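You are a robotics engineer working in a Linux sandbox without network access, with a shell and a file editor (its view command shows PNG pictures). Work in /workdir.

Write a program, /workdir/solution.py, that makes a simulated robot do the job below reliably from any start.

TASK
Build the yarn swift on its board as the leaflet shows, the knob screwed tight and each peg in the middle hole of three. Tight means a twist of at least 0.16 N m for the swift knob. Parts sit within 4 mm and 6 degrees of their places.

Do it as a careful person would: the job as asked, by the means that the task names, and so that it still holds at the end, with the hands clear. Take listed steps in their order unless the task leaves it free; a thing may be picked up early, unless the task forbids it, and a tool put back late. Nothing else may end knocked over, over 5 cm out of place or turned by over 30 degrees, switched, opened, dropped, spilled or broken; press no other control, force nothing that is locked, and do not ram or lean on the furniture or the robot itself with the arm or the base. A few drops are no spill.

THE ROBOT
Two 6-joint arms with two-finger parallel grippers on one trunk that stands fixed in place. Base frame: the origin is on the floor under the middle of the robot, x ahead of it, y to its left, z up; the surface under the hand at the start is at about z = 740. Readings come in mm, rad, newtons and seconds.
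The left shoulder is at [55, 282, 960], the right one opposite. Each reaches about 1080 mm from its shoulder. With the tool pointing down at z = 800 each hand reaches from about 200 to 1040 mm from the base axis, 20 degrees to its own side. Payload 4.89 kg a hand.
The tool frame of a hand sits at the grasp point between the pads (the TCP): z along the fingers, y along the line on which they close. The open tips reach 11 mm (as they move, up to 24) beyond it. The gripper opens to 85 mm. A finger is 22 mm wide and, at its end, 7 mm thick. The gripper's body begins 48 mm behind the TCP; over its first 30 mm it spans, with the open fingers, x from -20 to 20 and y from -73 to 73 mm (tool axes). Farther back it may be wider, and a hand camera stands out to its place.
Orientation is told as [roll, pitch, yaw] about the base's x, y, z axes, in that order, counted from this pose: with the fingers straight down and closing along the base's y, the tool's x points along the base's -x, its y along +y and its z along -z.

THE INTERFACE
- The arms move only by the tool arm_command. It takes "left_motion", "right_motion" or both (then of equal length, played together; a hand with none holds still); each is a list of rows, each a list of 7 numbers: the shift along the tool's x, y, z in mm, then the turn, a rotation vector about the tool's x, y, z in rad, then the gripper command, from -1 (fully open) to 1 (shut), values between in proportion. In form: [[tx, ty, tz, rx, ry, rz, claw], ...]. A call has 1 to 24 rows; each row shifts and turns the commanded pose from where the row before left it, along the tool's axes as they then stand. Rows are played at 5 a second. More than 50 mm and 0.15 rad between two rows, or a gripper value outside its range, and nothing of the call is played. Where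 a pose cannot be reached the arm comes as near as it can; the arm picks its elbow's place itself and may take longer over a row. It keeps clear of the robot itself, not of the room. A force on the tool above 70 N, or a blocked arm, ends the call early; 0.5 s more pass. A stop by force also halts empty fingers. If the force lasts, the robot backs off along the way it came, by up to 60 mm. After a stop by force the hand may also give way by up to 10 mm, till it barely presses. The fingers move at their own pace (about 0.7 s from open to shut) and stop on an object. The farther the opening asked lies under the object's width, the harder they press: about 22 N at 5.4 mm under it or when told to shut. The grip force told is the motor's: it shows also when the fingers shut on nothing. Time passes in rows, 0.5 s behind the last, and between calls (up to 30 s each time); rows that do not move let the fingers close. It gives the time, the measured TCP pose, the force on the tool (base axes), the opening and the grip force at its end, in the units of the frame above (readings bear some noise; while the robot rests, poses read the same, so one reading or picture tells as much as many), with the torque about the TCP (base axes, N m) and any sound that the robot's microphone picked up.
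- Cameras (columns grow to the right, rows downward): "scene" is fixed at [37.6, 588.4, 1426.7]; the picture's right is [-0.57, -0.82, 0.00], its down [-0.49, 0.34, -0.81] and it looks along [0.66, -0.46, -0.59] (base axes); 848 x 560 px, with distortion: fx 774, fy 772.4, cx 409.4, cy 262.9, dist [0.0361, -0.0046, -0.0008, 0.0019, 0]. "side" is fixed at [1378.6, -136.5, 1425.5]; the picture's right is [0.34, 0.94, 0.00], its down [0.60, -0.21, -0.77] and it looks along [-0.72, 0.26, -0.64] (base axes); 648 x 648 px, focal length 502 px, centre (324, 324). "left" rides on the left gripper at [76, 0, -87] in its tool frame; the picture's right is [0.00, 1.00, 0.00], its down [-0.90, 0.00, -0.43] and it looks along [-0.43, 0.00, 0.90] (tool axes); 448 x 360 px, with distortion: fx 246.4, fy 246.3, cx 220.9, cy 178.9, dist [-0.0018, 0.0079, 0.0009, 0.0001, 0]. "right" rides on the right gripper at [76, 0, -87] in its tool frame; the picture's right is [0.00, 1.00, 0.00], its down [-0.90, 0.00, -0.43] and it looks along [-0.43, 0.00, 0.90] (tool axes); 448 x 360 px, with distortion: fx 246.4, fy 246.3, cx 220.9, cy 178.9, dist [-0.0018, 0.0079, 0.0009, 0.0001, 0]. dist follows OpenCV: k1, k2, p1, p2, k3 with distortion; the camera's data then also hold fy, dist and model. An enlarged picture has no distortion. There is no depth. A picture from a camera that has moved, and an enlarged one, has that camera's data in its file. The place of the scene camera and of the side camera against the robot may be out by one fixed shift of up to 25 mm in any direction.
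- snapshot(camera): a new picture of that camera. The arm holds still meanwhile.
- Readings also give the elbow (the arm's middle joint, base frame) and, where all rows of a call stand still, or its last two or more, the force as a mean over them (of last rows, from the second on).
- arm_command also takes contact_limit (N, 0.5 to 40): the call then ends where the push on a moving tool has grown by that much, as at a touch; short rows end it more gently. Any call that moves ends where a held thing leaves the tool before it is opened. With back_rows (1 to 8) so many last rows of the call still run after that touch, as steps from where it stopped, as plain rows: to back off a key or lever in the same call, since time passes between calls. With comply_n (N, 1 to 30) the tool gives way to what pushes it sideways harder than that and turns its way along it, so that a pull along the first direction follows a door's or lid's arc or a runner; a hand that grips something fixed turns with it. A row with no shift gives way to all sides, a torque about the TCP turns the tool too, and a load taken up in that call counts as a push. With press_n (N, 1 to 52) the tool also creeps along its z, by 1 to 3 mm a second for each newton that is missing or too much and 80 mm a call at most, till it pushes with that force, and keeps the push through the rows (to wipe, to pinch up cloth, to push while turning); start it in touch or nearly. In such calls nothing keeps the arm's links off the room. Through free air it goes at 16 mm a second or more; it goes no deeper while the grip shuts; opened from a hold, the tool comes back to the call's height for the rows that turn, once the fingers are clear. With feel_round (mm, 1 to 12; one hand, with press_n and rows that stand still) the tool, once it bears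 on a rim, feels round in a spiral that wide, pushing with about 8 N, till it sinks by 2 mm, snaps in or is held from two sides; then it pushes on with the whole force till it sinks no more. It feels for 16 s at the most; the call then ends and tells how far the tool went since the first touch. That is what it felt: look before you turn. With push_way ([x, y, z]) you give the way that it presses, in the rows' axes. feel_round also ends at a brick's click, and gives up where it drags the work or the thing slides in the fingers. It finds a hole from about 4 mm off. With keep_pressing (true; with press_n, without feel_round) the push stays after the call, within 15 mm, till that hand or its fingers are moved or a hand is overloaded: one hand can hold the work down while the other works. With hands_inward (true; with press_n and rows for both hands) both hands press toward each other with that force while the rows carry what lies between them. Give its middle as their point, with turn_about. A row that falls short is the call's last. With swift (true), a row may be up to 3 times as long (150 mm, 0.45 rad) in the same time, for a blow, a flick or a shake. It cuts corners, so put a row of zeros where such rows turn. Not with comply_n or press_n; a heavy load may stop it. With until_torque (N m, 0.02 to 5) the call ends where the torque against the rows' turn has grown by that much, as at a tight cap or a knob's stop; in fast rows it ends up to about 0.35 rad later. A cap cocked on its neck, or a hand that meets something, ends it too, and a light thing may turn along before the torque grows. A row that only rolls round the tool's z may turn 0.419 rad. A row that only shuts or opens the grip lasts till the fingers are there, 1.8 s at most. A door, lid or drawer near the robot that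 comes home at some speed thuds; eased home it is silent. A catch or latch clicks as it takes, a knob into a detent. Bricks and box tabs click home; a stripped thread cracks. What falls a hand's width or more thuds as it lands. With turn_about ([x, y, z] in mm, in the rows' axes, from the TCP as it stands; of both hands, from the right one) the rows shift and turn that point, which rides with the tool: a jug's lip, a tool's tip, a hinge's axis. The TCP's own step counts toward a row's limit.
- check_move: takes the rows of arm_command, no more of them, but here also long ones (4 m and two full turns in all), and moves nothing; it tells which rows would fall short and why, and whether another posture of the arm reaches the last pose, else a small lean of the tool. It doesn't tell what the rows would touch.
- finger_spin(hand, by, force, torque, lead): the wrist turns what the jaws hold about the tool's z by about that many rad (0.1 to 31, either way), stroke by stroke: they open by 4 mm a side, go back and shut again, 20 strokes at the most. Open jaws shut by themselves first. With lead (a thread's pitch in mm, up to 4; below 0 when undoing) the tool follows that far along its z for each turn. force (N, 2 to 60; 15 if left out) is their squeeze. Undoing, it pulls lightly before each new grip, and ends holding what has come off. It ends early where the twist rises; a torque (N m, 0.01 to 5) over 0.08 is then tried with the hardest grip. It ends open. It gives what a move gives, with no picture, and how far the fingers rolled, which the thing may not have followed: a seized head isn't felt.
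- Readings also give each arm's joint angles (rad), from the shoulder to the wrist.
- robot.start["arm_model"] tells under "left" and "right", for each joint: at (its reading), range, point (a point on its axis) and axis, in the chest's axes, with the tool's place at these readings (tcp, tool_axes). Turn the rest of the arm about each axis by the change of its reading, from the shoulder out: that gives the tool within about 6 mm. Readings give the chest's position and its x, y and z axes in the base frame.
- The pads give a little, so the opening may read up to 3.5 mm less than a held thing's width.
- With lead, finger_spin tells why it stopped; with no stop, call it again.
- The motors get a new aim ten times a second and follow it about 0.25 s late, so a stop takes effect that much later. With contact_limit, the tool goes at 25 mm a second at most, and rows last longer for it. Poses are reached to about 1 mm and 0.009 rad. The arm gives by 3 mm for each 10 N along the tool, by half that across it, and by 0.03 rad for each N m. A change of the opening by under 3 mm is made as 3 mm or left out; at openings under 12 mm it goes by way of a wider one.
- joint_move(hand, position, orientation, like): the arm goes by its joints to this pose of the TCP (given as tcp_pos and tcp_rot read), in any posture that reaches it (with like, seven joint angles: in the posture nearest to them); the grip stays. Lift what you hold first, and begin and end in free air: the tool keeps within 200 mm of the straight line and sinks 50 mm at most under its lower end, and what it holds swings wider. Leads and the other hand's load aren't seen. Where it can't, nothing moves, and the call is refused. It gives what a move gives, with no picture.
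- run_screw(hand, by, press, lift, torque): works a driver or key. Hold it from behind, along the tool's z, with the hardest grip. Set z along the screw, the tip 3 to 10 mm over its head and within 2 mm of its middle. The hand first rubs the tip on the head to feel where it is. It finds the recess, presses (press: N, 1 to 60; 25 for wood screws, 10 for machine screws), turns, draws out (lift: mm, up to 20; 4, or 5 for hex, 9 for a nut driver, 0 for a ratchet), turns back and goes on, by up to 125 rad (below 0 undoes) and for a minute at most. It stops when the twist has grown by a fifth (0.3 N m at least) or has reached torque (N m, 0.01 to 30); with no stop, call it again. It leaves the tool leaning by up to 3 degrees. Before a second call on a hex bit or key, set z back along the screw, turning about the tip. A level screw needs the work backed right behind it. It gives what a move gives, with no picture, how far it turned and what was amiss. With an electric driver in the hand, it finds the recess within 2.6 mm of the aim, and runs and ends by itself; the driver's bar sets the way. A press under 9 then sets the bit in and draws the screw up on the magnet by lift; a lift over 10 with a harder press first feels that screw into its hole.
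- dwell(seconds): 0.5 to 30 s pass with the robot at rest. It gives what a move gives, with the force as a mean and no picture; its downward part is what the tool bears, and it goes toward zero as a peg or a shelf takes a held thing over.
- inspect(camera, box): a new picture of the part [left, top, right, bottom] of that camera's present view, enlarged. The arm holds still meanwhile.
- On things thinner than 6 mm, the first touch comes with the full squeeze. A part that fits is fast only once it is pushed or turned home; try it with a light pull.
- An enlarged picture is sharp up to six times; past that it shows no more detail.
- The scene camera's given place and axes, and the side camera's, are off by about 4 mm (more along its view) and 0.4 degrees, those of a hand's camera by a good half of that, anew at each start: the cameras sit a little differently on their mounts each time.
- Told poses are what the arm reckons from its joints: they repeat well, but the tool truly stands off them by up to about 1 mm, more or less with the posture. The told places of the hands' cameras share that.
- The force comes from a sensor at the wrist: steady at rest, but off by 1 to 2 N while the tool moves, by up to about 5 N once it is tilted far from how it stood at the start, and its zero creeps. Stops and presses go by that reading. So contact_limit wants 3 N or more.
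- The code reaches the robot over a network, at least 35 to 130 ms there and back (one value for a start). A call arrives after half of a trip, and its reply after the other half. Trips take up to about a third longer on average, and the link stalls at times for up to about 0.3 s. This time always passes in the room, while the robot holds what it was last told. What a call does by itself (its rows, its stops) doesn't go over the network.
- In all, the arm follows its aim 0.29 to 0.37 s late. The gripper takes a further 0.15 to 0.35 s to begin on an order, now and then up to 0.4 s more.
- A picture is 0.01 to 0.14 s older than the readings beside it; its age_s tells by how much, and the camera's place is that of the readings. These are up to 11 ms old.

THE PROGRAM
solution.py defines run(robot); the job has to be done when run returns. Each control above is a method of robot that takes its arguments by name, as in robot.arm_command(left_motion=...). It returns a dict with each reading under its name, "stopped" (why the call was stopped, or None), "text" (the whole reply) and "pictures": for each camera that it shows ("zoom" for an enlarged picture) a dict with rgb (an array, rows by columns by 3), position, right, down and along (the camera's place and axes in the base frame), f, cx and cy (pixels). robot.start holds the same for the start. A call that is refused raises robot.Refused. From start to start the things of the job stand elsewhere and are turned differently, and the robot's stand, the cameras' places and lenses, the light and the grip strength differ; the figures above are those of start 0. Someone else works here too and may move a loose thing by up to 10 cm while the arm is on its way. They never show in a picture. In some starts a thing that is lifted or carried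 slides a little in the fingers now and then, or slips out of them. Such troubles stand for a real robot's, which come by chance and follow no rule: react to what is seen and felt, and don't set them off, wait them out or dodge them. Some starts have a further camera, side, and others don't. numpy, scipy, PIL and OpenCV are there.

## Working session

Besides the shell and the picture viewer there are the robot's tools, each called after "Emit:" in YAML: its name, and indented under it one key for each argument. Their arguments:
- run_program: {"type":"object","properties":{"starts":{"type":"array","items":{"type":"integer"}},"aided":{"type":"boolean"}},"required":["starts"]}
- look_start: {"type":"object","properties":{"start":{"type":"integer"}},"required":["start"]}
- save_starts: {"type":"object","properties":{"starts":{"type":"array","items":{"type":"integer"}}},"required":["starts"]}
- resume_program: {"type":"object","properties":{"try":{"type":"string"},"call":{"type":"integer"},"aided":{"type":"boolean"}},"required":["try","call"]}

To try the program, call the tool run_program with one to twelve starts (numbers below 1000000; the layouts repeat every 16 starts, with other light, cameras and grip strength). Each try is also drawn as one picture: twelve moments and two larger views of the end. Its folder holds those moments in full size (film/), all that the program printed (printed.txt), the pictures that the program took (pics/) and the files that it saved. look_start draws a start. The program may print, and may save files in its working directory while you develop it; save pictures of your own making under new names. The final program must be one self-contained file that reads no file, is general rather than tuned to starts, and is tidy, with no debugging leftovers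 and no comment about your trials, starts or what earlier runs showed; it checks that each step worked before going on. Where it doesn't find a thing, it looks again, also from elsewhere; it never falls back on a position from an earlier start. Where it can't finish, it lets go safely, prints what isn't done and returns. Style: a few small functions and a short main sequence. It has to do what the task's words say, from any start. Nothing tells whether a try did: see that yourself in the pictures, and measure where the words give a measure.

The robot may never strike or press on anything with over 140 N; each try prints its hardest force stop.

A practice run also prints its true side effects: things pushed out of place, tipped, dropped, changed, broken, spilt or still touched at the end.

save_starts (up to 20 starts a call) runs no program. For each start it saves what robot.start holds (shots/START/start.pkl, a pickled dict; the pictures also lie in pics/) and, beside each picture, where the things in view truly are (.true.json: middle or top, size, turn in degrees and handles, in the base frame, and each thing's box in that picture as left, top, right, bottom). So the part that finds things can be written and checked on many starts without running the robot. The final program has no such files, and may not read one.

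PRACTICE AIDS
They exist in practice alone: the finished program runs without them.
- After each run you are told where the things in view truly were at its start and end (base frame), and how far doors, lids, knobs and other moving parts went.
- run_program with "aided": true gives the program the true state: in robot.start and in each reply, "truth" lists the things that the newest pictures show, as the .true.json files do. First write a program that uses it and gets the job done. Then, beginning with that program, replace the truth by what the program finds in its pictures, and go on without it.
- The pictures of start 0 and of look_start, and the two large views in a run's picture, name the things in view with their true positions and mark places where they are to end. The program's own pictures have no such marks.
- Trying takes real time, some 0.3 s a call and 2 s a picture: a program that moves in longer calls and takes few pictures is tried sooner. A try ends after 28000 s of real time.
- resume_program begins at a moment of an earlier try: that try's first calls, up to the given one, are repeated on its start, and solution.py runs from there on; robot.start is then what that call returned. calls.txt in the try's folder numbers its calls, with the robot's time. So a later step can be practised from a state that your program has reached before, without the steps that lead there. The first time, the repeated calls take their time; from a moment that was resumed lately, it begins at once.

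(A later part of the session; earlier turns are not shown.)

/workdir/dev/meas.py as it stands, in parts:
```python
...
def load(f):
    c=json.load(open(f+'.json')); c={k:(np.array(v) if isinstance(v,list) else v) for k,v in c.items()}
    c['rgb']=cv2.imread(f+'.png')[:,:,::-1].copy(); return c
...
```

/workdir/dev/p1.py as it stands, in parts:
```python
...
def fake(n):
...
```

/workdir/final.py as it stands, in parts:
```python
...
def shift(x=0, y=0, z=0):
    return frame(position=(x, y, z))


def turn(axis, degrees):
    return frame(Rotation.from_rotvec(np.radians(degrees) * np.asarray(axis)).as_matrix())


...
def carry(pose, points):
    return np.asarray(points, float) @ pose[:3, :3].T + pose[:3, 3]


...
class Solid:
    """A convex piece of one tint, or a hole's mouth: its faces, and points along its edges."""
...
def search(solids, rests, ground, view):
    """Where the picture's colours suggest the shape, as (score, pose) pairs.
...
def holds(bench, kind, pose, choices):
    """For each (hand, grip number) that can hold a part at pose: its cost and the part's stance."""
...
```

View /workdir/start0/pics/000_scene.png

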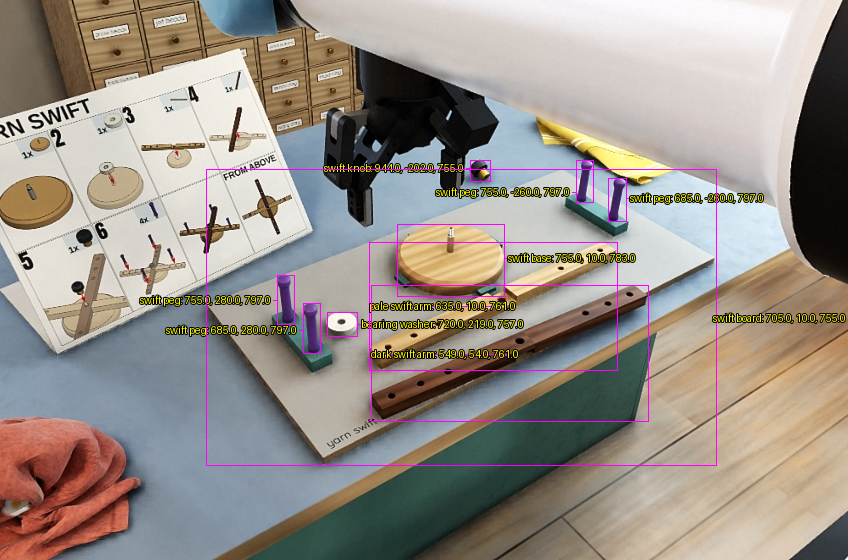

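Emit:
run_program:
  starts: [0,1,2,3,4,5,6,8,10,11,14,15]
  aided: true

```text
start 0: the program ran to its end; ended at 716 s after 424 calls; force stops 0; side effects: none; picture: runs/011_start0/film.png
truly, at the start (base frame, mm): bearing washer middle [720.0, 219.0, 757.0], turned -146.0 degrees; pale swift arm middle [635.0, 10.0, 761.0], turned -90.0 degrees; dark swift arm middle [549.0, 54.0, 761.0], turned -94.0 degrees; swift peg middle [685.0, 280.0, 797.0], turned -90.0 degrees; swift peg middle [755.0, 280.0, 797.0], turned -90.0 degrees; swift peg middle [685.0, -260.0, 797.0], turned -90.0 degrees; swift peg middle [755.0, -260.0, 797.0], turned -90.0 degrees; swift knob middle [944.0, -202.0, 755.0], turned 121.0 degrees; swift board middle [705.0, 10.0, 755.0], turned -90.0 degrees; swift base middle [755.0, 10.0, 783.0], turned -90.0 degrees
truly, at the end (base frame, mm): bearing washer middle [755.0, 10.0, 779.0], turned 126.0 degrees; pale swift arm middle [630.0, 11.0, 766.0], turned -90.0 degrees; dark swift arm middle [549.0, 54.0, 761.0], turned -94.0 degrees; swift peg middle [685.0, 280.0, 797.0], turned -90.0 degrees; swift peg middle [755.0, 280.0, 797.0], turned -90.0 degrees; swift peg middle [685.0, -260.0, 797.0], turned -90.0 degrees; swift peg middle [755.0, -260.0, 797.0], turned -90.0 degrees; swift knob middle [944.0, -202.0, 755.0], turned 121.0 degrees
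Mishap: the right hand was stopped on its way.
Mishap: no pale arm is seen.
Mishap: no pale arm is seen.
Mishap: no pale arm is seen.
Mishap: no pale arm is seen.
Mishap: no pale arm is seen.
Mishap: no pale arm is seen.
Mishap: no pale arm is seen.
Not done: pale arm, dark arm, knob, peg, peg, peg, peg
clock 716 real 857 pics 293

start 1: the program ran to its end; ended at 361 s after 218 calls; force stops 0; side effects: none; picture: runs/011_start1/film.png
truly, at the start (base frame, mm): bearing washer middle [856.0, 93.0, 757.0], turned -56.0 degrees; pale swift arm middle [685.0, -40.0, 761.0], turned -90.0 degrees; dark swift arm middle [585.0, -60.0, 760.0], turned 95.0 degrees; swift peg middle [735.0, 230.0, 797.0], turned -90.0 degrees; swift peg middle [805.0, 230.0, 797.0], turned -90.0 degrees; swift peg middle [735.0, -310.0, 797.0], turned -90.0 degrees; swift peg middle [805.0, -310.0, 797.0], turned -90.0 degrees; swift knob middle [894.0, -345.0, 768.0], turned -118.0 degrees; swift board middle [755.0, -40.0, 755.0], turned -90.0 degrees; swift base middle [805.0, -40.0, 783.0], turned -90.0 degrees
truly, at the end (base frame, mm): bearing washer middle [805.0, -40.0, 779.0], turned -114.0 degrees; pale swift arm middle [805.0, -40.0, 793.0], turned -89.0 degrees; dark swift arm middle [585.0, -60.0, 760.0], turned 95.0 degrees; swift peg middle [735.0, 230.0, 797.0], turned -90.0 degrees; swift peg middle [805.0, 230.0, 797.0], turned -90.0 degrees; swift peg middle [735.0, -310.0, 797.0], turned -90.0 degrees; swift peg middle [805.0, -310.0, 797.0], turned -90.0 degrees; swift knob middle [894.0, -345.0, 768.0], turned -118.0 degrees
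Mishap: the dark arm lies where no hand can grip it.
Mishap: the dark arm lies where no hand can grip it.
Mishap: the dark arm lies where no hand can grip it.
Mishap: the dark arm lies where no hand can grip it.
Mishap: the dark arm lies where no hand can grip it.
Mishap: the dark arm lies where no hand can grip it.
Mishap: the dark arm lies where no hand can grip it.
Mishap: the dark arm lies where no hand can grip it.
Not done: dark arm, knob, peg, peg, peg, peg
clock 361 real 485 pics 138

start 2: the program ran to its end; ended at 721 s after 360 calls; force stops 0; side effects: none; picture: runs/011_start2/film.png
truly, at the start (base frame, mm): bearing washer middle [921.0, 215.0, 757.0], turned 41.0 degrees; pale swift arm middle [785.0, 60.0, 761.0], turned -90.0 degrees; dark swift arm middle [725.0, 60.0, 761.0], turned -90.0 degrees; swift peg middle [835.0, 330.0, 797.0], turned -90.0 degrees; swift peg middle [905.0, 330.0, 797.0], turned -90.0 degrees; swift peg middle [835.0, -210.0, 797.0], turned -90.0 degrees; swift peg middle [905.0, -210.0, 797.0], turned -90.0 degrees; swift knob middle [1086.0, -133.0, 756.0], turned 102.0 degrees; swift board middle [855.0, 60.0, 755.0], turned -90.0 degrees
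truly, at the end (base frame, mm): bearing washer middle [907.0, 61.0, 779.0], turned 16.0 degrees; pale swift arm middle [907.0, 61.0, 793.0], turned -89.0 degrees; dark swift arm middle [907.0, 61.0, 793.0], turned 0.0 degrees; swift peg middle [1056.0, 60.0, 829.0], turned -107.0 degrees; swift peg middle [904.0, 211.0, 829.0], turned -102.0 degrees; swift peg middle [910.0, -89.0, 829.0], turned -77.0 degrees; swift peg middle [757.0, 61.0, 829.0], turned -72.0 degrees; swift knob middle [907.0, 61.0, 819.0], turned -6.0 degrees
Mishap: the knob lies where no hand can grip it.
The yarn swift is built.
clock 721 real 1010 pics 94

start 3: the program ran to its end; ended at 490 s after 259 calls; force stops 0; side effects: none; picture: runs/011_start3/film.png
truly, at the start (base frame, mm): bearing washer middle [735.0, 324.0, 757.0], turned -76.0 degrees; pale swift arm middle [635.0, 110.0, 761.0], turned -90.0 degrees; dark swift arm middle [575.0, 110.0, 761.0], turned -90.0 degrees; swift peg middle [685.0, 380.0, 797.0], turned -90.0 degrees; swift peg middle [755.0, 380.0, 797.0], turned -90.0 degrees; swift peg middle [685.0, -160.0, 797.0], turned -90.0 degrees; swift peg middle [755.0, -160.0, 797.0], turned -90.0 degrees; swift knob middle [830.0, -69.0, 768.0], turned 38.0 degrees; orange t-shirt middle [681.0, 728.0, 772.0], its own corners (two of the hem, then the upper outer ends) [[686.0, 649.0, 741.0], [677.0, 721.0, 741.0], [779.0, 777.0, 741.0], [604.0, 673.0, 741.0]], the middle of its top edge [703.0, 812.0, 745.0], 20% lying open
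truly, at the end (base frame, mm): bearing washer middle [756.0, 110.0, 779.0], turned -17.0 degrees; pale swift arm middle [757.0, 109.0, 793.0], turned -90.0 degrees; dark swift arm middle [757.0, 109.0, 793.0], turned 0.0 degrees; swift peg middle [907.0, 110.0, 829.0], turned -110.0 degrees; swift peg middle [756.0, 259.0, 829.0], turned -95.0 degrees; swift peg middle [756.0, -41.0, 829.0], turned -79.0 degrees; swift peg middle [607.0, 108.0, 829.0], turned -70.0 degrees; swift knob middle [757.0, 109.0, 819.0], turned 51.0 degrees
The yarn swift is built.
clock 490 real 709 pics 72

start 4: the program ran to its end; ended at 485 s after 250 calls; force stops 0; side effects: none; picture: runs/011_start4/film.png
truly, at the start (base frame, mm): bearing washer middle [909.0, 325.0, 757.0], turned -80.0 degrees; pale swift arm middle [735.0, 110.0, 761.0], turned -90.0 degrees; dark swift arm middle [675.0, 110.0, 761.0], turned -90.0 degrees; swift peg middle [785.0, 380.0, 797.0], turned -90.0 degrees; swift peg middle [855.0, 380.0, 797.0], turned -90.0 degrees; swift peg middle [785.0, -160.0, 797.0], turned -90.0 degrees; swift peg middle [855.0, -160.0, 797.0], turned -90.0 degrees; swift knob middle [920.0, -40.0, 768.0], turned -90.0 degrees; swift board middle [805.0, 110.0, 755.0], turned -90.0 degrees; swift base middle [855.0, 110.0, 783.0], turned -90.0 degrees
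truly, at the end (base frame, mm): bearing washer middle [855.0, 111.0, 779.0], turned -101.0 degrees; pale swift arm middle [855.0, 112.0, 793.0], turned -91.0 degrees; dark swift arm middle [855.0, 111.0, 793.0], turned -1.0 degrees; swift peg middle [1005.0, 109.0, 829.0], turned -107.0 degrees; swift peg middle [857.0, 262.0, 829.0], turned -94.0 degrees; swift peg middle [852.0, -38.0, 829.0], turned -59.0 degrees; swift peg middle [705.0, 113.0, 829.0], turned -54.0 degrees; swift knob middle [855.0, 111.0, 819.0], turned -71.0 degrees
The yarn swift is built.
clock 484 real 706 pics 69

start 5: the program ran to its end; ended at 482 s after 254 calls; force stops 0; side effects: none; picture: runs/011_start5/film.png
truly, at the start (base frame, mm): bearing washer middle [796.0, 209.0, 757.0], turned 100.0 degrees; pale swift arm middle [735.0, 10.0, 761.0], turned -90.0 degrees; dark swift arm middle [675.0, 10.0, 761.0], turned -90.0 degrees; swift peg middle [785.0, 280.0, 797.0], turned -90.0 degrees; swift peg middle [855.0, 280.0, 797.0], turned -90.0 degrees; swift peg middle [785.0, -260.0, 797.0], turned -90.0 degrees; swift peg middle [855.0, -260.0, 797.0], turned -90.0 degrees; swift knob middle [957.0, -269.0, 768.0], turned 87.0 degrees; orange t-shirt middle [781.0, 628.0, 772.0], its own corners (two of the hem, then the upper outer ends) [[786.0, 549.0, 741.0], [777.0, 621.0, 741.0], [879.0, 677.0, 741.0], [704.0, 573.0, 741.0]], the middle of its top edge [803.0, 712.0, 745.0], 20% lying open
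truly, at the end (base frame, mm): bearing washer middle [853.0, 11.0, 779.0], turned 30.0 degrees; pale swift arm middle [854.0, 11.0, 793.0], turned -89.0 degrees; dark swift arm middle [854.0, 11.0, 793.0], turned 1.0 degrees; swift peg middle [1003.0, 13.0, 829.0], turned -103.0 degrees; swift peg middle [852.0, 161.0, 829.0], turned -94.0 degrees; swift peg middle [855.0, -139.0, 829.0], turned -89.0 degrees; swift peg middle [703.0, 9.0, 829.0], turned -64.0 degrees; swift knob middle [854.0, 11.0, 819.0], turned 127.0 degrees
The yarn swift is built.
clock 482 real 710 pics 71

start 6: the program ran to its end; ended at 490 s after 242 calls; force stops 0; side effects: none; picture: runs/011_start6/film.png
truly, at the start (base frame, mm): bearing washer middle [864.0, 110.0, 757.0], turned 103.0 degrees; pale swift arm middle [735.0, -90.0, 761.0], turned -90.0 degrees; dark swift arm middle [646.0, -115.0, 761.0], turned 95.0 degrees; swift peg middle [785.0, 180.0, 797.0], turned -90.0 degrees; swift peg middle [855.0, 180.0, 797.0], turned -90.0 degrees; swift peg middle [785.0, -360.0, 797.0], turned -90.0 degrees; swift peg middle [855.0, -360.0, 797.0], turned -90.0 degrees; swift knob middle [948.0, -308.0, 768.0], turned 29.0 degrees; swift board middle [805.0, -90.0, 755.0], turned -90.0 degrees
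truly, at the end (base frame, mm): bearing washer middle [854.0, -90.0, 779.0], turned 80.0 degrees; pale swift arm middle [854.0, -89.0, 793.0], turned -91.0 degrees; dark swift arm middle [854.0, -89.0, 793.0], turned 0.0 degrees; swift peg middle [856.0, 61.0, 829.0], turned -100.0 degrees; swift peg middle [704.0, -88.0, 829.0], turned -105.0 degrees; swift peg middle [1004.0, -91.0, 829.0], turned -68.0 degrees; swift peg middle [852.0, -239.0, 829.0], turned -66.0 degrees; swift knob middle [855.0, -90.0, 819.0], turned 51.0 degrees
The yarn swift is built.
clock 490 real 675 pics 66

start 8: the program ran to its end; ended at 531 s after 270 calls; force stops 0; side effects: none; picture: runs/011_start8/film.png
truly, at the start (base frame, mm): bearing washer middle [797.0, 279.0, 757.0], turned -121.0 degrees; pale swift arm middle [735.0, 110.0, 761.0], turned -90.0 degrees; dark swift arm middle [675.0, 110.0, 761.0], turned -90.0 degrees; swift peg middle [785.0, 380.0, 797.0], turned -90.0 degrees; swift peg middle [855.0, 380.0, 797.0], turned -90.0 degrees; swift peg middle [785.0, -160.0, 797.0], turned -90.0 degrees; swift peg middle [855.0, -160.0, 797.0], turned -90.0 degrees; swift knob middle [995.0, -65.0, 756.0], turned 117.0 degrees; orange t-shirt middle [781.0, 728.0, 772.0], its own corners (two of the hem, then the upper outer ends) [[786.0, 649.0, 741.0], [777.0, 721.0, 741.0], [879.0, 777.0, 741.0], [704.0, 673.0, 741.0]], the middle of its top edge [803.0, 812.0, 745.0], 20% lying open; swift board middle [805.0, 110.0, 755.0], turned -90.0 degrees
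truly, at the end (base frame, mm): bearing washer middle [854.0, 109.0, 779.0], turned -163.0 degrees; pale swift arm middle [854.0, 109.0, 793.0], turned -89.0 degrees; dark swift arm middle [854.0, 109.0, 793.0], turned 0.0 degrees; swift peg middle [1004.0, 110.0, 829.0], turned -91.0 degrees; swift peg middle [851.0, 259.0, 829.0], turned -107.0 degrees; swift peg middle [857.0, -41.0, 829.0], turned -59.0 degrees; swift peg middle [704.0, 108.0, 829.0], turned -51.0 degrees; swift knob middle [855.0, 109.0, 819.0], turned 122.0 degrees
The yarn swift is built.
clock 531 real 759 pics 72

start 10: the program ran to its end; ended at 517 s after 265 calls; force stops 0; side effects: none; picture: runs/011_start10/film.png
truly, at the start (base frame, mm): bearing washer middle [761.0, 53.0, 757.0], turned 121.0 degrees; pale swift arm middle [685.0, -90.0, 761.0], turned -90.0 degrees; dark swift arm middle [625.0, -90.0, 761.0], turned -90.0 degrees; swift peg middle [735.0, 180.0, 797.0], turned -90.0 degrees; swift peg middle [805.0, 180.0, 797.0], turned -90.0 degrees; swift peg middle [735.0, -360.0, 797.0], turned -90.0 degrees; swift peg middle [805.0, -360.0, 797.0], turned -90.0 degrees; swift knob middle [873.0, -311.0, 768.0], turned -168.0 degrees; swift board middle [755.0, -90.0, 755.0], turned -90.0 degrees; swift base middle [805.0, -90.0, 783.0], turned -90.0 degrees
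truly, at the end (base frame, mm): bearing washer middle [806.0, -91.0, 779.0], turned 101.0 degrees; pale swift arm middle [806.0, -91.0, 793.0], turned -89.0 degrees; dark swift arm middle [806.0, -91.0, 793.0], turned -179.0 degrees; swift peg middle [803.0, 59.0, 829.0], turned -98.0 degrees; swift peg middle [656.0, -94.0, 829.0], turned -106.0 degrees; swift peg middle [956.0, -88.0, 829.0], turned -69.0 degrees; swift peg middle [809.0, -241.0, 829.0], turned -67.0 degrees; swift knob middle [806.0, -91.0, 819.0], turned -151.0 degrees; orange t-shirt middle [731.0, 528.0, 772.0], its own corners (two of the hem, then the upper outer ends) [[735.0, 449.0, 741.0], [727.0, 521.0, 741.0], [829.0, 577.0, 741.0], [654.0, 473.0, 741.0]], the middle of its top edge [753.0, 612.0, 745.0], 20% lying open
The yarn swift is built.
clock 517 real 727 pics 70

start 11: the program ran to its end; ended at 549 s after 280 calls; force stops 0; side effects: none; picture: runs/011_start11/film.png
truly, at the start (base frame, mm): bearing washer middle [703.0, 240.0, 757.0], turned 111.0 degrees; pale swift arm middle [635.0, 110.0, 761.0], turned -90.0 degrees; dark swift arm middle [575.0, 110.0, 761.0], turned -90.0 degrees; swift peg middle [685.0, 380.0, 797.0], turned -90.0 degrees; swift peg middle [755.0, 380.0, 797.0], turned -90.0 degrees; swift peg middle [685.0, -160.0, 797.0], turned -90.0 degrees; swift peg middle [755.0, -160.0, 797.0], turned -90.0 degrees; swift knob middle [960.0, -25.0, 756.0], turned -159.0 degrees; orange t-shirt middle [681.0, 728.0, 772.0], its own corners (two of the hem, then the upper outer ends) [[686.0, 649.0, 741.0], [677.0, 721.0, 741.0], [779.0, 777.0, 741.0], [604.0, 673.0, 741.0]], the middle of its top edge [703.0, 812.0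, 745.0], 20% lying open; swift board middle [705.0, 110.0, 755.0], turned -90.0 degrees; swift base middle [755.0, 110.0, 783.0], turned -90.0 degrees; leaflet middle [1034.0, 398.0, 873.0], turned -86.0 degrees
truly, at the end (base frame, mm): bearing washer middle [756.0, 110.0, 779.0], turned 48.0 degrees; pale swift arm middle [756.0, 110.0, 793.0], turned -89.0 degrees; dark swift arm middle [756.0, 110.0, 793.0], turned 1.0 degrees; swift peg middle [906.0, 113.0, 829.0], turned -97.0 degrees; swift peg middle [754.0, 260.0, 829.0], turned -100.0 degrees; swift peg middle [759.0, -41.0, 829.0], turned -85.0 degrees; swift peg middle [606.0, 108.0, 829.0], turned -67.0 degrees; swift knob middle [756.0, 110.0, 819.0], turned 93.0 degrees
The yarn swift is built.
clock 549 real 785 pics 77

start 14: the program ran to its end; ended at 560 s after 275 calls; force stops 0; side effects: none; picture: runs/011_start14/film.png
truly, at the start (base frame, mm): bearing washer middle [798.0, 109.0, 757.0], turned -46.0 degrees; pale swift arm middle [685.0, -40.0, 761.0], turned -90.0 degrees; dark swift arm middle [625.0, -40.0, 761.0], turned -90.0 degrees; swift peg middle [735.0, 230.0, 797.0], turned -90.0 degrees; swift peg middle [805.0, 230.0, 797.0], turned -90.0 degrees; swift peg middle [735.0, -310.0, 797.0], turned -90.0 degrees; swift peg middle [805.0, -310.0, 797.0], turned -90.0 degrees; swift knob middle [970.0, -177.0, 754.0], turned 63.0 degrees; swift base middle [805.0, -40.0, 783.0], turned -90.0 degrees; swift board middle [755.0, -40.0, 755.0], turned -90.0 degrees
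truly, at the end (base frame, mm): bearing washer middle [807.0, -40.0, 779.0], turned -105.0 degrees; pale swift arm middle [807.0, -40.0, 793.0], turned -90.0 degrees; dark swift arm middle [806.0, -40.0, 793.0], turned 180.0 degrees; swift peg middle [807.0, 110.0, 829.0], turned -109.0 degrees; swift peg middle [657.0, -39.0, 829.0], turned -113.0 degrees; swift peg middle [957.0, -41.0, 829.0], turned -73.0 degrees; swift peg middle [806.0, -190.0, 829.0], turned -84.0 degrees; swift knob middle [807.0, -40.0, 819.0], turned 67.0 degrees
The yarn swift is built.
clock 560 real 768 pics 79

start 15: the program ran to its end; ended at 510 s after 256 calls; force stops 0; side effects: none; picture: runs/011_start15/film.png
truly, at the start (base frame, mm): bearing washer middle [873.0, 259.0, 757.0], turned -41.0 degrees; pale swift arm middle [735.0, 60.0, 761.0], turned -90.0 degrees; dark swift arm middle [675.0, 60.0, 761.0], turned -90.0 degrees; swift peg middle [785.0, 330.0, 797.0], turned -90.0 degrees; swift peg middle [855.0, 330.0, 797.0], turned -90.0 degrees; swift peg middle [785.0, -210.0, 797.0], turned -90.0 degrees; swift peg middle [855.0, -210.0, 797.0], turned -90.0 degrees; swift knob middle [960.0, -103.0, 768.0], turned 47.0 degrees; swift board middle [805.0, 60.0, 755.0], turned -90.0 degrees
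truly, at the end (base frame, mm): bearing washer middle [856.0, 58.0, 779.0], turned -111.0 degrees; pale swift arm middle [856.0, 58.0, 793.0], turned -90.0 degrees; dark swift arm middle [857.0, 58.0, 793.0], turned -180.0 degrees; swift peg middle [1007.0, 58.0, 829.0], turned -103.0 degrees; swift peg middle [855.0, 208.0, 829.0], turned -100.0 degrees; swift peg middle [857.0, -92.0, 829.0], turned -81.0 degrees; swift peg middle [707.0, 57.0, 829.0], turned -63.0 degrees; swift knob middle [856.0, 58.0, 819.0], turned 58.0 degrees
The yarn swift is built.
clock 510 real 732 pics 70
```

```bash
cd /workdir && ./summ.py 011 4 | cut -c1-210
```

```text
011_start0 L0 t=716.0 Fmax 2 | l-0 r-0 | tw (0) | min base 0.69 wash 0.81 pale 0.96
   101.4 stop in put right z863.3 F0.5
   101.4 ! put the right hand was stopped on its way
   184.9 ! install no pale arm is seen
   277.7 ! install no pale arm is seen
   ... 5 more
011_start1 L1 t=361.2 Fmax 2 | l-0 r-0 | tw (0) | min base 0.69 wash 0.77 pale 0.87
   110.7 ! choose the dark arm lies where no hand can grip it
   142.1 ! choose the dark arm lies where no hand can grip it
   172.7 ! choose the dark arm lies where no hand can grip it
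   209.9 ! choose the dark arm lies where no hand can grip it
   ... 4 more
011_start2 L2 t=721.1 Fmax 4 | l-5 l-5 l-0 r-135 r-45 [left lean 15 156] l-45 l-0 r-10 r-0 | tw 0.27 0.40(18) | min base 0.73 wash 0.73 pale 0.87 dark 0.82 knob 0.79 peg 0.84
   70.5 stop in line_up left z828.6 F0.6
   129.1 stop in line_up left z819.3 F1.1
   136.8 ! choose the knob lies where no hand can grip it
   247.4 stop in line_up right z845.3 F1.3
011_start3 L3 t=490.1 Fmax 3 | l-0 l-0 l-0 l-5 [left lean 0 330] l-5 l-0 r-0 r-0 | tw 0.10 0.28(8) | min base 0.78 wash 0.80 pale 0.83 dark 0.66 knob 0.76 peg 0.83
   126.3 stop in line_up left z820.6 F1.0
011_start4 L4 t=484.5 Fmax 2 | l-0 l-0 l-0 r-15 [left lean 0 330] l-25 l-0 r-5 r-0 | tw 0.01 0.63(7) | min base 0.68 wash 0.79 pale 0.84 dark 0.91 knob 0.78 peg 0.86
011_start5 L5 t=482.5 Fmax 2 | l-0 l-0 l-0 r-5 [left lean 0 330] l-35 l-0 r-0 r-0 | tw 0.00 0.29(7) | min base 0.70 wash 0.74 pale 0.83 dark 0.69 knob 0.80 peg 0.82
   128.3 stop in line_up left z819.4 F1.0
011_start6 L6 t=489.9 Fmax 3 | r-15 r-0 r-0 r-0 [right lean 0 330] r-25 l-0 r-5 l-0 | tw 0.04 0.30(7) | min base 0.64 wash 0.80 pale 0.87 dark 0.91 knob 0.77 peg 0.81
011_start8 L8 t=530.9 Fmax 3 | l-0 l-0 l-0 r-25 [left lean 0 330] l-25 l-0 r-5 r-5 | tw 0.27 0.30(8) | min base 0.74 wash 0.76 pale 0.77 dark 0.63 knob 0.81 peg 0.80
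   126.4 stop in line_up left z819.4 F0.8
011_start10 L10 t=516.9 Fmax 3 | r-0 r-0 r-0 r-0 [right lean 0 330] r-15 l-0 r-5 l-0 | tw 0.27 0.30(9) | min base 0.71 wash 0.80 pale 0.90 dark 0.93 knob 0.81 peg 0.80
   126.7 stop in line_up right z820.6 F1.0
011_start11 L11 t=548.7 Fmax 4 | l-0 l-0 l-0 l150 l-35 [left lean 0 330] l-5 l-0 r-0 r-0 | tw 0.27 0.54(8) | min base 0.69 wash 0.69 pale 0.84 dark 0.85 knob 0.89 peg 0.81
   124.4 stop in line_up left z828.6 F1.0
   129.4 stop in line_up left z818.9 F0.7
011_start14 L14 t=560.1 Fmax 4 | l-0 r-0 r-0 r-90 r-45 [right lean 0 330] r-25 l-0 r-0 l-0 | tw 0.06 0.28(7) | min base 0.69 wash 0.74 pale 0.88 dark 0.92 knob 0.89 peg 0.84
   103.5 stop in line_up right z828.0 F1.8
   133.6 stop in line_up right z827.8 F0.8
   137.8 stop in line_up right z827.4 F0.9
   142.8 stop in line_up right z818.4 F1.5
011_start15 L15 t=510.3 Fmax 3 | l-0 l-0 r-0 r-15 [left lean 0 330] l-35 l-0 r-0 r-0 | tw 0.05 0.48(7) | min base 0.77 wash 0.71 pale 0.83 dark 0.92 knob 0.81 peg 0.82
   73.1 stop in line_up left z825.4 F0.7
   140.9 stop in line_up right z820.2 F0.9
```

```bash
cd /workdir && awk '/install pale/,0' runs/011_start0/log.txt | cut -c1-200 | head -42; echo; awk '/install dark/,0' runs/011_start1/log.txt | grep -v cmd | grep -i "dark" | cut -c1-200 | head -8; grep "fit.* dark" runs/011_start1/log.txt | head -2
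```

```text
  78.6 > install pale arm
  78.6 > choose pale arm
  78.6   plan right cost 6.3 inlean -0 grip [32.   0.  17.7] from [634.9   9.3 760.8] tilt 0.8 hd 90.0 to [754.8   8.  792.6] tilt 0.5 hd 90.4
  78.6 > take pale arm
  81.8    cmd r 2  [450.1, -420.2, 1100.0] w 43.9 f [-0.2, -0.1, 0.6] mz 0.0 q4 1.93 q7 -0.35  
  87.0    cmd l 22  [450.3, 419.8, 1100.8] w 56.1 f [0.3, -0.1, -0.1] mz 0.01 q4 1.93 q7 -0.35  
  92.4    cmd r 23  [635.6, 40.7, 822.1] w 43.9 f [0.1, -1.1, 0.3] mz 0.01 q4 1.35 q7 -1.08  
  92.4   fit#27 pale 0.96 [634.8   9.8 761.1] tilt 0.3 hd 90.0 moved [-0.1  0.5  0.3] err [-0.2 -0.2  0.1] true tilt 0 yaw -90.0
  93.7    cmd r 2  [634.8, 42.4, 809.2] w 43.9 f [-0.1, 0.1, 1.3] mz 0.01 q4 1.37 q7 -1.07  
  96.0    cmd r 8 {'contact_limit': 6} [635.4, 41.0, 779.1] w 43.9 f [-0.2, -0.7, 1.1] mz 0.01 q4 1.39 q7 -1.08  
  97.6    cmd r 2  [635.3, 41.1, 779.2] w 27.9 f [-0.2, -0.3, 1.2] mz 0.0 q4 1.39 q7 -1.08  
  99.4    cmd r 5  [635.2, 40.9, 824.1] w 27.9 f [0.0, -0.4, -1.3] mz 0.0 q4 1.36 q7 -1.08  
  99.4 > put right
 101.4    cmd r 10  [725.8, 40.4, 863.3] w 0.0 f [-0.4, 0.2, 0.3] mz 0.02 q4 1.01 q7 -1.14 STOP stopped in row 7 (right hand): the held thing left the tool; the commanded pose is now the 
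 101.4 ! put the right hand was stopped on its way
 101.4 ! install the right hand was stopped on its way
 101.4 > free_hands
 102.6    cmd r 2  [726.1, 40.6, 863.4] w 0.0 f [-0.5, 0.1, 0.6] mz 0.01 q4 1.01 q7 -1.14  
 102.6 > release right
 104.4    cmd r 2  [726.1, 40.6, 863.4] w 16.0 f [-0.6, 0.2, 0.5] mz 0.02 q4 1.01 q7 -1.14  
 105.7    cmd r 3  [725.8, 40.5, 908.5] w 16.0 f [0.1, -1.2, -0.6] mz -0.01 q4 0.96 q7 -1.14  
 105.7 > survey
 109.8    cmd r 16  [696.9, -251.3, 1092.0] w 16.0 f [-1.2, 0.2, 1.0] mz -0.04 q4 1.35 q7 -1.23  
 109.8   fit#29 pale 0.21 [760.5  14.2 792.7] tilt 5.9 hd 90.3 moved [5.7 6.1 0.2] err [130.5   3.2  26.7] true tilt 90 yaw -90.0
 109.8   fit#30 pale 0.46 [633.4 103.2 760.8] tilt 5.6 hd 89.9 moved [ 2.2 49.  -0. ] err [ 3.4 92.2 -5.2] true tilt 90 yaw -90.0
 109.8   fit#31 pale 0.46 [633.3  -3.4 760.8] tilt 5.7 hd 89.6 moved [ 4.8 -0.7 -0. ] err [  3.3 -14.4  -5.2] true tilt 90 yaw -90.0
 109.8   fit#32 pale 0.39 [624.4  -2.3 760.9] tilt 2.9 hd 89.9 moved [-4.5 54.4  0.1] err [ -5.6 -13.3  -5.1] true tilt 90 yaw -90.0
 109.8   fit#33 dark 0.97 [549.5  53.6 760.3] tilt 0.2 hd 86.2 moved [-0.7 -0.2 -0.6] err [ 0.5 -0.4 -0.7] true tilt 0 yaw -94.0
 109.8   fit#34 knob 0.78 [ 944.6 -201.8  754.2] tilt 65.7 hd -3.0 moved [-0.1  0.1  0. ] err [ 0.6  0.2 -0.8] true tilt 66 yaw 121.0
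 109.8   fit#35 peg 0.94 [ 685.2 -259.6  795.6] tilt 0.1 hd 0.0 moved [-1.9 -2.2  0.1] err [ 0.2  0.4 -1.4] true tilt 0 yaw -90.0
 109.8   fit#36 peg 0.90 [ 755.5 -259.8  795.8] tilt 0.2 hd -0.9 moved [-0.6  0.2  0.2] err [ 0.5  0.2 -1.2] true tilt 0 yaw -90.0
 109.8   fit#37 peg 0.35 [ 745.4 -259.3  760.3] tilt 88.4 hd 15.9 moved [-16.7  -2.3  -0. ] err [ -9.6   0.7 -36.7] true tilt 0 yaw -90.0
 109.8   fit#38 peg 0.23 [ 679.3 -275.5  760.3] tilt 88.9 hd 78.6 moved [ -7.8 -15.2  -0. ] err [ -5.7 -15.5 -36.7] true tilt 0 yaw -90.0
 126.2    cmd r 17  [448.9, -418.5, 1100.3] w 16.0 f [-0.4, -0.1, 0.8] mz 0.01 q4 1.93 q7 -0.34  
 131.0    cmd l 20  [643.9, 77.6, 1052.0] w 56.1 f [-0.7, -0.3, -0.1] mz -0.02 q4 1.39 q7 0.81  
 131.0   fit#40 pale 0.10 [755.7   3.9 792.6] tilt 0.5 hd 90.9 moved [ 0.9 -4.1  0. ] err [125.7  -7.1  26.6] true tilt 90 yaw -90.0
 131.0   fit#41 pale 0.47 [629.   39.5 760.8] tilt 9.8 hd 90.2 moved [-2.3 -2.8 -0. ] err [-1.  28.5 -5.2] true tilt 90 yaw -90.0
 131.0   fit#42 pale 0.50 [629.7 -19.3 760.7] tilt 15.3 hd 88.1 moved [-2.   4.4 -0.2] err [ -0.3 -30.3  -5.3] true tilt 90 yaw -90.0
 131.0   fit#43 pale 0.28 [629.3 191.5 760.7] tilt 10.7 hd 90.8 moved [-4.  -3.8 -0.2] err [ -0.7 180.5  -5.3] true tilt 90 yaw -90.0
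 131.0   fit#44 peg 0.87 [686.3 282.8 795.6] tilt 0.1 hd -0.6 moved [-0.5  0.1  0.1] err [ 1.3  2.8 -1.4] true tilt 0 yaw -90.0
 131.0   fit#45 peg 0.88 [757.7 283.7 795.5] tilt 1.6 hd 0.3 moved [-1.1 -2.3 -0. ] err [ 2.7  3.7 -1.5] true tilt 0 yaw -90.0
 140.6    cmd l 20  [448.7, 419.4, 1099.6] w 56.1 f [-0.2, -0.2, 0.3] mz 0.02 q4 1.94 q7 -0.34  

 110.7 > install dark arm
 110.7 > choose dark arm
 110.7 ! choose the dark arm lies where no hand can grip it
 110.7 ! install the dark arm lies where no hand can grip it
 118.0   fit#35 dark 0.23 [805.9 -42.  792.9] tilt 2.2 hd 1.8 moved [ 0.1 -0.2  0.1] err [220.9  18.   32.9] true tilt 20 yaw 95.0
 118.0   fit#36 dark 0.89 [582.8 -54.8 750.5] tilt 18.0 hd 94.5 moved [0.2 0.2 0.8] err [-2.2  5.2 -9.5] true tilt 20 yaw 95.0
 142.1 > install dark arm
 142.1 > choose dark arm
  21.2   fit#9 dark 0.88 [584.7 -58.5 750.4] tilt 4.9 hd 95.1 moved [-0.9 -0.5  0.6] err [-0.3  1.5 -9.6] true tilt 20 yaw 95.0
 118.0   fit#35 dark 0.23 [805.9 -42.  792.9] tilt 2.2 hd 1.8 moved [ 0.1 -0.2  0.1] err [220.9  18.   32.9] true tilt 20 yaw 95.0
```

```bash
cd /workdir && for s in 4 11 15 2 8; do echo == $s; awk '/> tighten/,/> release/' runs/011_start$s/log.txt | tail -14 | grep -B0 -A9 -m1 "until_torque" | sed -e "s/{'until_torque': 0.1}/UT/" -e 's/stopped in row//' -e 's/q4 [0-9.]* //' | cut -c1-125 | head -9; done
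```

```text
== 4
 345.6    cmd l 24 UT [854.5, 111.0, 833.1] w 31.7 f [0.7, 1.2, 10.7] mz 0.05 q7 -0.54  
 349.4    cmd l 15 UT [854.2, 111.2, 832.8] w 31.7 f [0.5, -1.4, 0.3] mz 0.02 q7 -2.51 STOP  15 (left hand): the torque grew 
 351.2    cmd l 5  [854.2, 111.1, 832.7] w 31.7 f [-3.8, 0.1, 17.6] mz 0.05 q7 -2.51  
 352.3    cmd l 2  [854.2, 111.1, 832.8] w 31.7 f [-4.3, 0.7, 18.0] mz 0.2 q7 -2.57  
 353.4    cmd l 2  [854.3, 111.1, 832.8] w 31.7 f [-4.2, 0.6, 17.8] mz 0.21 q7 -2.64  
 354.5    cmd l 2  [854.4, 111.1, 832.8] w 31.7 f [-5.4, 0.9, 17.6] mz 0.24 q7 -2.71  
 355.6    cmd l 2  [854.5, 111.1, 832.8] w 31.7 f [-5.2, 0.9, 17.7] mz 0.29 q7 -2.78  
 356.7    cmd l 2  [854.6, 111.1, 832.8] w 31.7 f [-5.2, 0.9, 17.2] mz 0.29 q7 -2.85  
 357.8    cmd l 2  [855.2, 111.1, 832.3] w 31.7 f [-1.6, -0.1, 15.6] mz 0.66 q7 -2.91  
== 11
 420.9    cmd l 24 UT [755.0, 110.1, 837.4] w 31.7 f [0.4, 0.1, 1.5] mz -0.26 q7 2.85 STOP  2 (left hand): the torque grew by
 422.6    cmd l 5  [755.1, 110.2, 837.3] w 31.7 f [-4.8, 1.8, 20.0] mz -0.17 q7 2.86  
 423.7    cmd l 2  [755.2, 110.2, 837.3] w 31.7 f [-4.3, 1.1, 20.6] mz 0.54 q7 2.81  
 425.2    cmd l 4  [755.3, 110.3, 837.3] w 31.7 f [0.6, -0.1, 2.7] mz 0.29 q7 2.80  
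 425.2   twist 0.54
 425.2 > release left
== 15
 366.8    cmd l 24 UT [855.7, 58.0, 834.1] w 31.3 f [0.5, -1.0, 8.2] mz 0.0 q7 -0.47  
 371.3    cmd l 15 UT [855.8, 57.9, 834.0] w 31.3 f [1.0, 0.4, 0.8] mz -0.11 q7 -2.42 STOP  15 (left hand): the torque grew b
 373.1    cmd l 5  [855.8, 57.8, 833.9] w 31.3 f [-2.9, 1.6, 17.5] mz -0.11 q7 -2.41  
 374.2    cmd l 2  [855.8, 57.8, 833.9] w 31.3 f [-2.6, 1.3, 17.8] mz 0.14 q7 -2.47  
 375.3    cmd l 2  [855.9, 57.8, 833.9] w 31.3 f [-3.4, 1.6, 17.6] mz 0.21 q7 -2.54  
 376.5    cmd l 2  [856.0, 57.8, 833.9] w 31.3 f [-4.3, 2.0, 17.5] mz 0.23 q7 -2.61  
 377.6    cmd l 2  [856.1, 57.8, 833.9] w 31.3 f [-4.4, 1.7, 17.4] mz 0.26 q7 -2.68  
 378.7    cmd l 2  [856.1, 57.8, 833.9] w 31.3 f [-1.1, 1.4, 16.8] mz 0.26 q7 -2.75  
 379.9    cmd l 2  [856.1, 57.8, 833.8] w 31.3 f [-0.9, 1.8, 17.1] mz 0.5 q7 -2.81  
== 2
 567.9    cmd l 18 UT [905.1, 58.5, 835.6] w 31.6 f [0.3, -1.0, -0.3] mz -0.16 q7 1.26 STOP  2 (left hand): the torque grew b
 569.6    cmd l 5  [905.1, 58.5, 835.5] w 31.6 f [-1.9, 1.3, 15.4] mz -0.11 q7 1.26  
 570.8    cmd l 2  [905.1, 58.6, 835.3] w 31.2 f [-1.7, 0.8, 13.3] mz 0.42 q7 1.20  
 572.4    cmd l 4  [905.4, 58.7, 835.3] w 31.2 f [-0.2, 1.1, 1.9] mz 0.26 q7 1.20  
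 572.4   twist 0.40
 572.4 > release left
== 8
 383.4    cmd l 24 UT [854.2, 109.3, 836.5] w 31.6 f [0.4, -0.6, -0.2] mz -0.21 q7 2.82 STOP  2 (left hand): the torque grew 
 385.1    cmd l 5  [854.2, 109.2, 836.4] w 31.6 f [-3.6, 0.9, 17.5] mz -0.16 q7 2.83  
 386.2    cmd l 2  [854.2, 109.2, 836.4] w 31.6 f [-3.8, 0.3, 17.4] mz 0.29 q7 2.78  
 387.7    cmd l 4  [854.3, 109.2, 836.5] w 31.6 f [0.0, -1.0, 1.8] mz 0.26 q7 2.78  
 387.7   twist 0.30
 387.7 > release left
```

```bash
cd /workdir && for d in runs/011_*; do awk -v d=$d '/> line_up/{f=1;next} f&&/fit#/{print d,$0; f=0}' $d/log.txt; done | python -c "
import sys,re
for l in sys.stdin:
    m=re.search(r'moved \[([^\]]*)\]',l); v=[float(x) for x in m.group(1).split()]
    t=float(re.search(r'tilt ([\d.]+)',l).group(1))
    if max(map(abs,v))>1.6 or t>2.5: print(l[5:170].strip())
"; grep -v cmd runs/011_start2/log.txt | awk '/install knob/,/> tighten/' | grep -v "fit.*\(peg\|base\)" | cut -c1-190 | head -20;  grep "fit.* knob" runs/011_start2/log.txt | head -3
```

```text
011_start1   63.1   fit#21 washer 0.86 [804.6 -40.8 832.4] tilt 0.3 hd -23.5 moved [ 0.1 -0.1 -2.6] err [ 0.6  0.2 -0.6] true tilt 1 yaw -114.0
011_start10  122.0   fit#33 dark 0.97 [805.4 -89.6 824.6] tilt 3.0 hd 0.4 moved [ 0.9  0.  -4.3] err [-0.6  0.4 -0.4] true tilt 3 yaw -179.0
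011_start15  404.2   fit#45 peg 0.87 [1003.9   61.5  861.8] tilt 1.4 hd -20.2 moved [-2.1  0.1  1. ] err [ 0.9 -0.5 -1.2] true tilt 1 yaw -103.0
011_start2  592.8   fit#72 peg 0.86 [1052.8   61.8  858.8] tilt 1.0 hd -22.0 moved [-2.2  0.8 -0.1] err [ 0.8 -1.2 -0.2] true tilt 1 yaw -106.0
011_start3  120.2   fit#34 dark 0.96 [755.3 110.  824.8] tilt 3.9 hd -0.8 moved [ 0.2 -0.2 -5.3] err [ 0.3  0.  -0.2] true tilt 4 yaw -1.0
011_start4  381.9   fit#45 peg 0.87 [1003.8  109.4  860. ] tilt 0.7 hd -15.3 moved [-1.7  0.7  0.2] err [ 0.8 -0.6 -1. ] true tilt 1 yaw -107.0
011_start5  386.6   fit#49 peg 0.90 [1004.    11.2  859.8] tilt 1.4 hd -22.7 moved [-1.9  0.4  0.1] err [ 2.  -0.8 -0.2] true tilt 1 yaw -103.0
 136.8 > install knob
 136.8 > choose knob
 136.8 ! choose the knob lies where no hand can grip it
 136.8 ! install the knob lies where no hand can grip it
 136.8 > free_hands
 136.8 > release left
 140.0 > survey
 150.1   fit#39 knob 0.55 [875.7  24.1 789. ] tilt 69.5 hd -95.8 moved [-30.2 -34.7 -37.7] err [-210.3  157.1   33. ] true tilt 180 yaw 102.0
 150.1   fit#40 knob 0.95 [1085.7 -132.5  756.8] tilt 179.2 hd 179.9 moved [-2.5 -1.2  1.7] err [-0.3  0.5  0.8] true tilt 180 yaw 102.0
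 150.1 > install knob
 150.1 > choose knob
 150.1   plan right cost 21.0 inlean -135 grip [-15.9   0.   -8.9] from [1085.7 -132.5  756.8] tilt 179.2 hd 39.4 to [765.1 -90.9 770.3] tilt 100.0 hd -89.9
 150.1 > take knob
 166.7   fit#45 knob 0.86 [1085.2 -132.7  757.3] tilt 179.4 hd 40.1 moved [-0.5 -0.1  0.5] err [-0.8  0.3  1.3] true tilt 180 yaw 102.0
 173.3 > set_down right
 185.9 > release right
 188.8 > survey
 199.1   fit#47 knob 0.47 [906.7  59.6 827.4] tilt 1.8 hd 1.1 moved [0.2 0.5 0. ] err [135.7 160.6  61.4] true tilt 67 yaw 23.0
 199.1   fit#48 knob 0.65 [1233.9  311.6  755.1] tilt 65.0 hd -168.2 moved [5.5 1.6 0. ] err [462.9 412.6 -10.9] true tilt 67 yaw 23.0
 199.1   fit#49 knob 0.45 [919.4 288.7 767.1] tilt 66.5 hd 72.1 moved [ 9.  -2.7  0. ] err [148.4 389.7   1.1] true tilt 67 yaw 23.0
  22.6   fit#10 knob 0.98 [1086.1 -132.6  756.7] tilt 179.4 hd -179.9 moved [0.9 1.7 1.7] err [0.1 0.4 0.7] true tilt 180 yaw 102.0
 150.1   fit#39 knob 0.55 [875.7  24.1 789. ] tilt 69.5 hd -95.8 moved [-30.2 -34.7 -37.7] err [-210.3  157.1   33. ] true tilt 180 yaw 102.0
 150.1   fit#40 knob 0.95 [1085.7 -132.5  756.8] tilt 179.2 hd 179.9 moved [-2.5 -1.2  1.7] err [-0.3  0.5  0.8] true tilt 180 yaw 102.0
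```

```bash
cd /workdir && cat dev/p1.py; python - <<'E'
import pickle
f,p=pickle.load(open('/workdir/runs/011_start4/fits.pkl','rb'))
print([x['truth'] for x in f if x['name']=='knob'][-1]); print(len(p),list(p.values())[5].shape)
E
for d in runs/011_start*; do grep -m1 "plan.*" <(awk '/choose knob/,0' $d/log.txt) | cut -c1-150; done | head -3
```

```text
from lib import *
import time,types
def fake(n):
    r=types.SimpleNamespace(start=pickle.load(open(f'/workdir/shots/{n}/start.pkl','rb')))
    T={}
    for f in glob.glob(f'/workdir/shots/{n}/pics/*.true.json'):
        for t in json.load(open(f))['things']: T[t['name']]=t
    b=Bench(r); S=np.array(T['pale swift arm']['centre'])+[120,0,-9]; b.board=b.swift=shift(*S)
    W,P,D,K,G=b.kinds
    W.loose=[shift(*T['bearing washer']['centre'])]; P.loose=[shift(*T['pale swift arm']['centre'])@turn(Z,90)]
    t=T['dark swift arm']; D.loose=[shift(*t['centre'])@turn(Z,t['yaw'])@turn(X,-t['tilt'])]
    t=T['swift knob']; K.loose=[shift(*t['centre'])@turn(Z,{66:10,67:-10}.get(t['tilt'],0))@turn(Y,t['tilt'])]
    G.loose=[b.board@shift(x,y,45.5) for x in (0,-70) for y in (270,-270)]
    for h in b.hands: h.pose=h.home
    return b
def desc(h,T):
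    j=h.joints(T[:3,3],T[:3,2]); return 'lean %2.0f roll %4.0f str %3.0f'%(angle(T[:3,2],-Z),np.degrees(h.posture(T)[6]),np.linalg.norm(j[2]-h.shoulder))
if __name__=='__main__':
  for n in map(int,sys.argv[1:]):
    b=fake(n); print('L',n,b.board[:3,3])
    for k in b.kinds:
        while k.seats:
            t=time.time()
            try: p=choose(b,k)
            except Trouble as e: print('  !!',e); k.seats.pop(0); continue
            t=time.time()-t; h=p.hand; num=[i for i,g in enumerate(k.grips) if np.allclose(g,p.grip)][0]
            h.opening=h.width=k.opening
            try:
                r1=b.route(h,p.start@p.grip@shift(z=-45))
                k.loose=[q for q in k.loose if distance(q,p.start)>1]
                h.pose=shift(z=k.entry+10)@p.start@p.grip; h.load=k; h.held=inverse(p.grip); h.opening=0; h.width=k.width
                r2=b.route(h,shift(z=k.entry+9)@p.goal@p.grip); rr=f'{len(r1)} {len(r2)} top {max(q[2,3] for q in r2):.0f}'
            except Trouble as e: rr='!! '+str(e)
            h.load=None; h.pose=p.goal@p.grip@shift(z=-45)
            direct=distance(p.goal,b.swift@k.seats[0])<1
            print(f'  {k.name:8} {h.name[0]} cost {p.cost:5.1f} inlean {np.degrees(np.arctan2(-p.grip[0,2],-p.grip[2,2])):4.0f} depth {DEPTHS[num%len(DEPTHS)]:2} x {p.grip[0,3]:3.0f} | {desc(h,p.start@p.grip)} | {desc(h,p.goal@p.grip)} | {rr} {t:.1f}s','' if direct else f'VIA {p.goal[:3,3]-b.board[:3,3]} tilt {angle(p.goal[:3,2],Z):.0f}')
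            if direct:
                s=k.seats.pop(0); s=shift(z=67) if k.name=='knob' else s
                b.built+=[Solid(carry(s,o.corners),o.tint,o.hollow) for o in k.solids]
            else:
                g=p.goal
                if 90<angle(g[:3,2],Z)<120: g=frame((turn(unit(np.cross(g[:3,2],Z)),34)@g)[:3,:3],[*g[:2,3],767])
                k.loose.append(g)
[{'name': 'swift knob', 'centre': [855.0, 111.0, 819.0], 'size': [32.0, 32.0, 32.0], 'yaw': -71.0, 'tilt': 0, 'foot_top_z': [803.0, 835.0]}]
67 (358, 448, 3)
 134.4   plan right cost 5.2 inlean -0 grip [-0.   0.  17.5] from [ 872.2 -311.1  768.2] tilt 0.4 hd -2.9 to [803.7 -89.9 827.2] tilt 0.1 hd 12.7
 136.8   plan left cost 16.6 inlean 150 grip [ 10.2   0.  -10.7] from [961.3 -24.7 756.4] tilt 179.5 hd 156.0 to [614.5 259.8 770. ] tilt 100.0 hd 135
 150.5   plan right cost 12.7 inlean -90 grip [-10.5   0.    7. ] from [ 971.2 -176.9  754.7] tilt 65.1 hd 3.8 to [ 665.3 -190.5  766.7] tilt 66.0 hd 
```

```bash
cd /workdir && export OMP_NUM_THREADS=1 OPENBLAS_NUM_THREADS=1 && cat > dev/p3.py <<'E'
from p1 import *
def bench_at(S):
    b=fake(2); b.board=b.swift=shift(*S,752)
    for k in b.kinds[:3]:
        k.loose=[]; s=k.seats.pop(0); b.built+=[Solid(carry(s,o.corners),o.tint,o.hollow) for o in k.solids]
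    b.kinds[4].loose=[b.board@shift(x,y,45.5) for x in (0,-70) for y in (270,-270)]
    return b
if __name__=='__main__':
  for S in [(905,60),(905,-90),(855,-90)]:
    b=bench_at(S); K=b.kinds[3]; every=list(itertools.product(b.hands,range(len(K.grips))))
    print('S',S,'  dx 100 140 170 200 220 | upside-down ; upright; lying(min over 6 headings)')
    for dy in (-130,-190,-250,-310):
        row=[]
        for tilt in (180,0,66):
            for dx in (100,140,170,200,220):
                res=[]
                for hd in ([0] if tilt!=66 else range(0,360,60)):
                    z=(752 if dx<115 else 740)
                    pose=shift(S[0]+dx,S[1]+dy,z-carry(turn(Y,tilt),K.points)[:,2].min())@turn(Z,hd)@turn(Y,tilt); K.loose=[pose]
                    res.append(len(holds(b,K,pose,every)))
                row.append('%3d'%min(res))
            row.append(';')
        print('  dy',dy,' '.join(row))
E
cd dev && time python p3.py
```

```text
S (905, 60)   dx 100 140 170 200 220 | upside-down ; upright; lying(min over 6 headings)
  dy -130   5   1   0   0   0 ;  25   6   0   0   0 ;   0   0   0   0   0 ;
  dy -190   5   3   2   0   0 ;  20  10   9   0   0 ;   0   0   0   0   0 ;
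  dy -250   8   2   4   1   0 ;  32  20  19   7   0 ;   0   0   0   0   0 ;
  dy -310   8   4   8   4   0 ;  44  26  20  10   0 ;   0   0   0   0   0 ;
S (905, -90)   dx 100 140 170 200 220 | upside-down ; upright; lying(min over 6 headings)
  dy -130   5   2   7   2   0 ;  31  19  15   4   0 ;   0   0   0   0   0 ;
  dy -190   5   2   7   2   0 ;  36  19  21   9   2 ;   0   0   0   0   0 ;
  dy -250   8   2   7   3   1 ;  40  20  27  18   6 ;   0   0   0   0   0 ;
  dy -310   8   4   8   4   3 ;  44  33  28  19   8 ;   4   0   0   0   0 ;
S (855, -90)   dx 100 140 170 200 220 | upside-down ; upright; lying(min over 6 headings)
  dy -130   8   2   7   7   7 ;  48  35  28  23  15 ;   4   0   0   0   0 ;
  dy -190   8   2   7   7   7 ;  52  35  34  27  22 ;   4   0   0   0   0 ;
  dy -250   8   2   8   8   8 ;  52  44  36  28  28 ;   4   0   4   0   0 ;
  dy -310   8   4   8   8   8 ;  56  51  36  28  28 ;   8   0   0   0   0 ;
real	0m47.398s
user	0m46.049s
sys	0m1.208s
```

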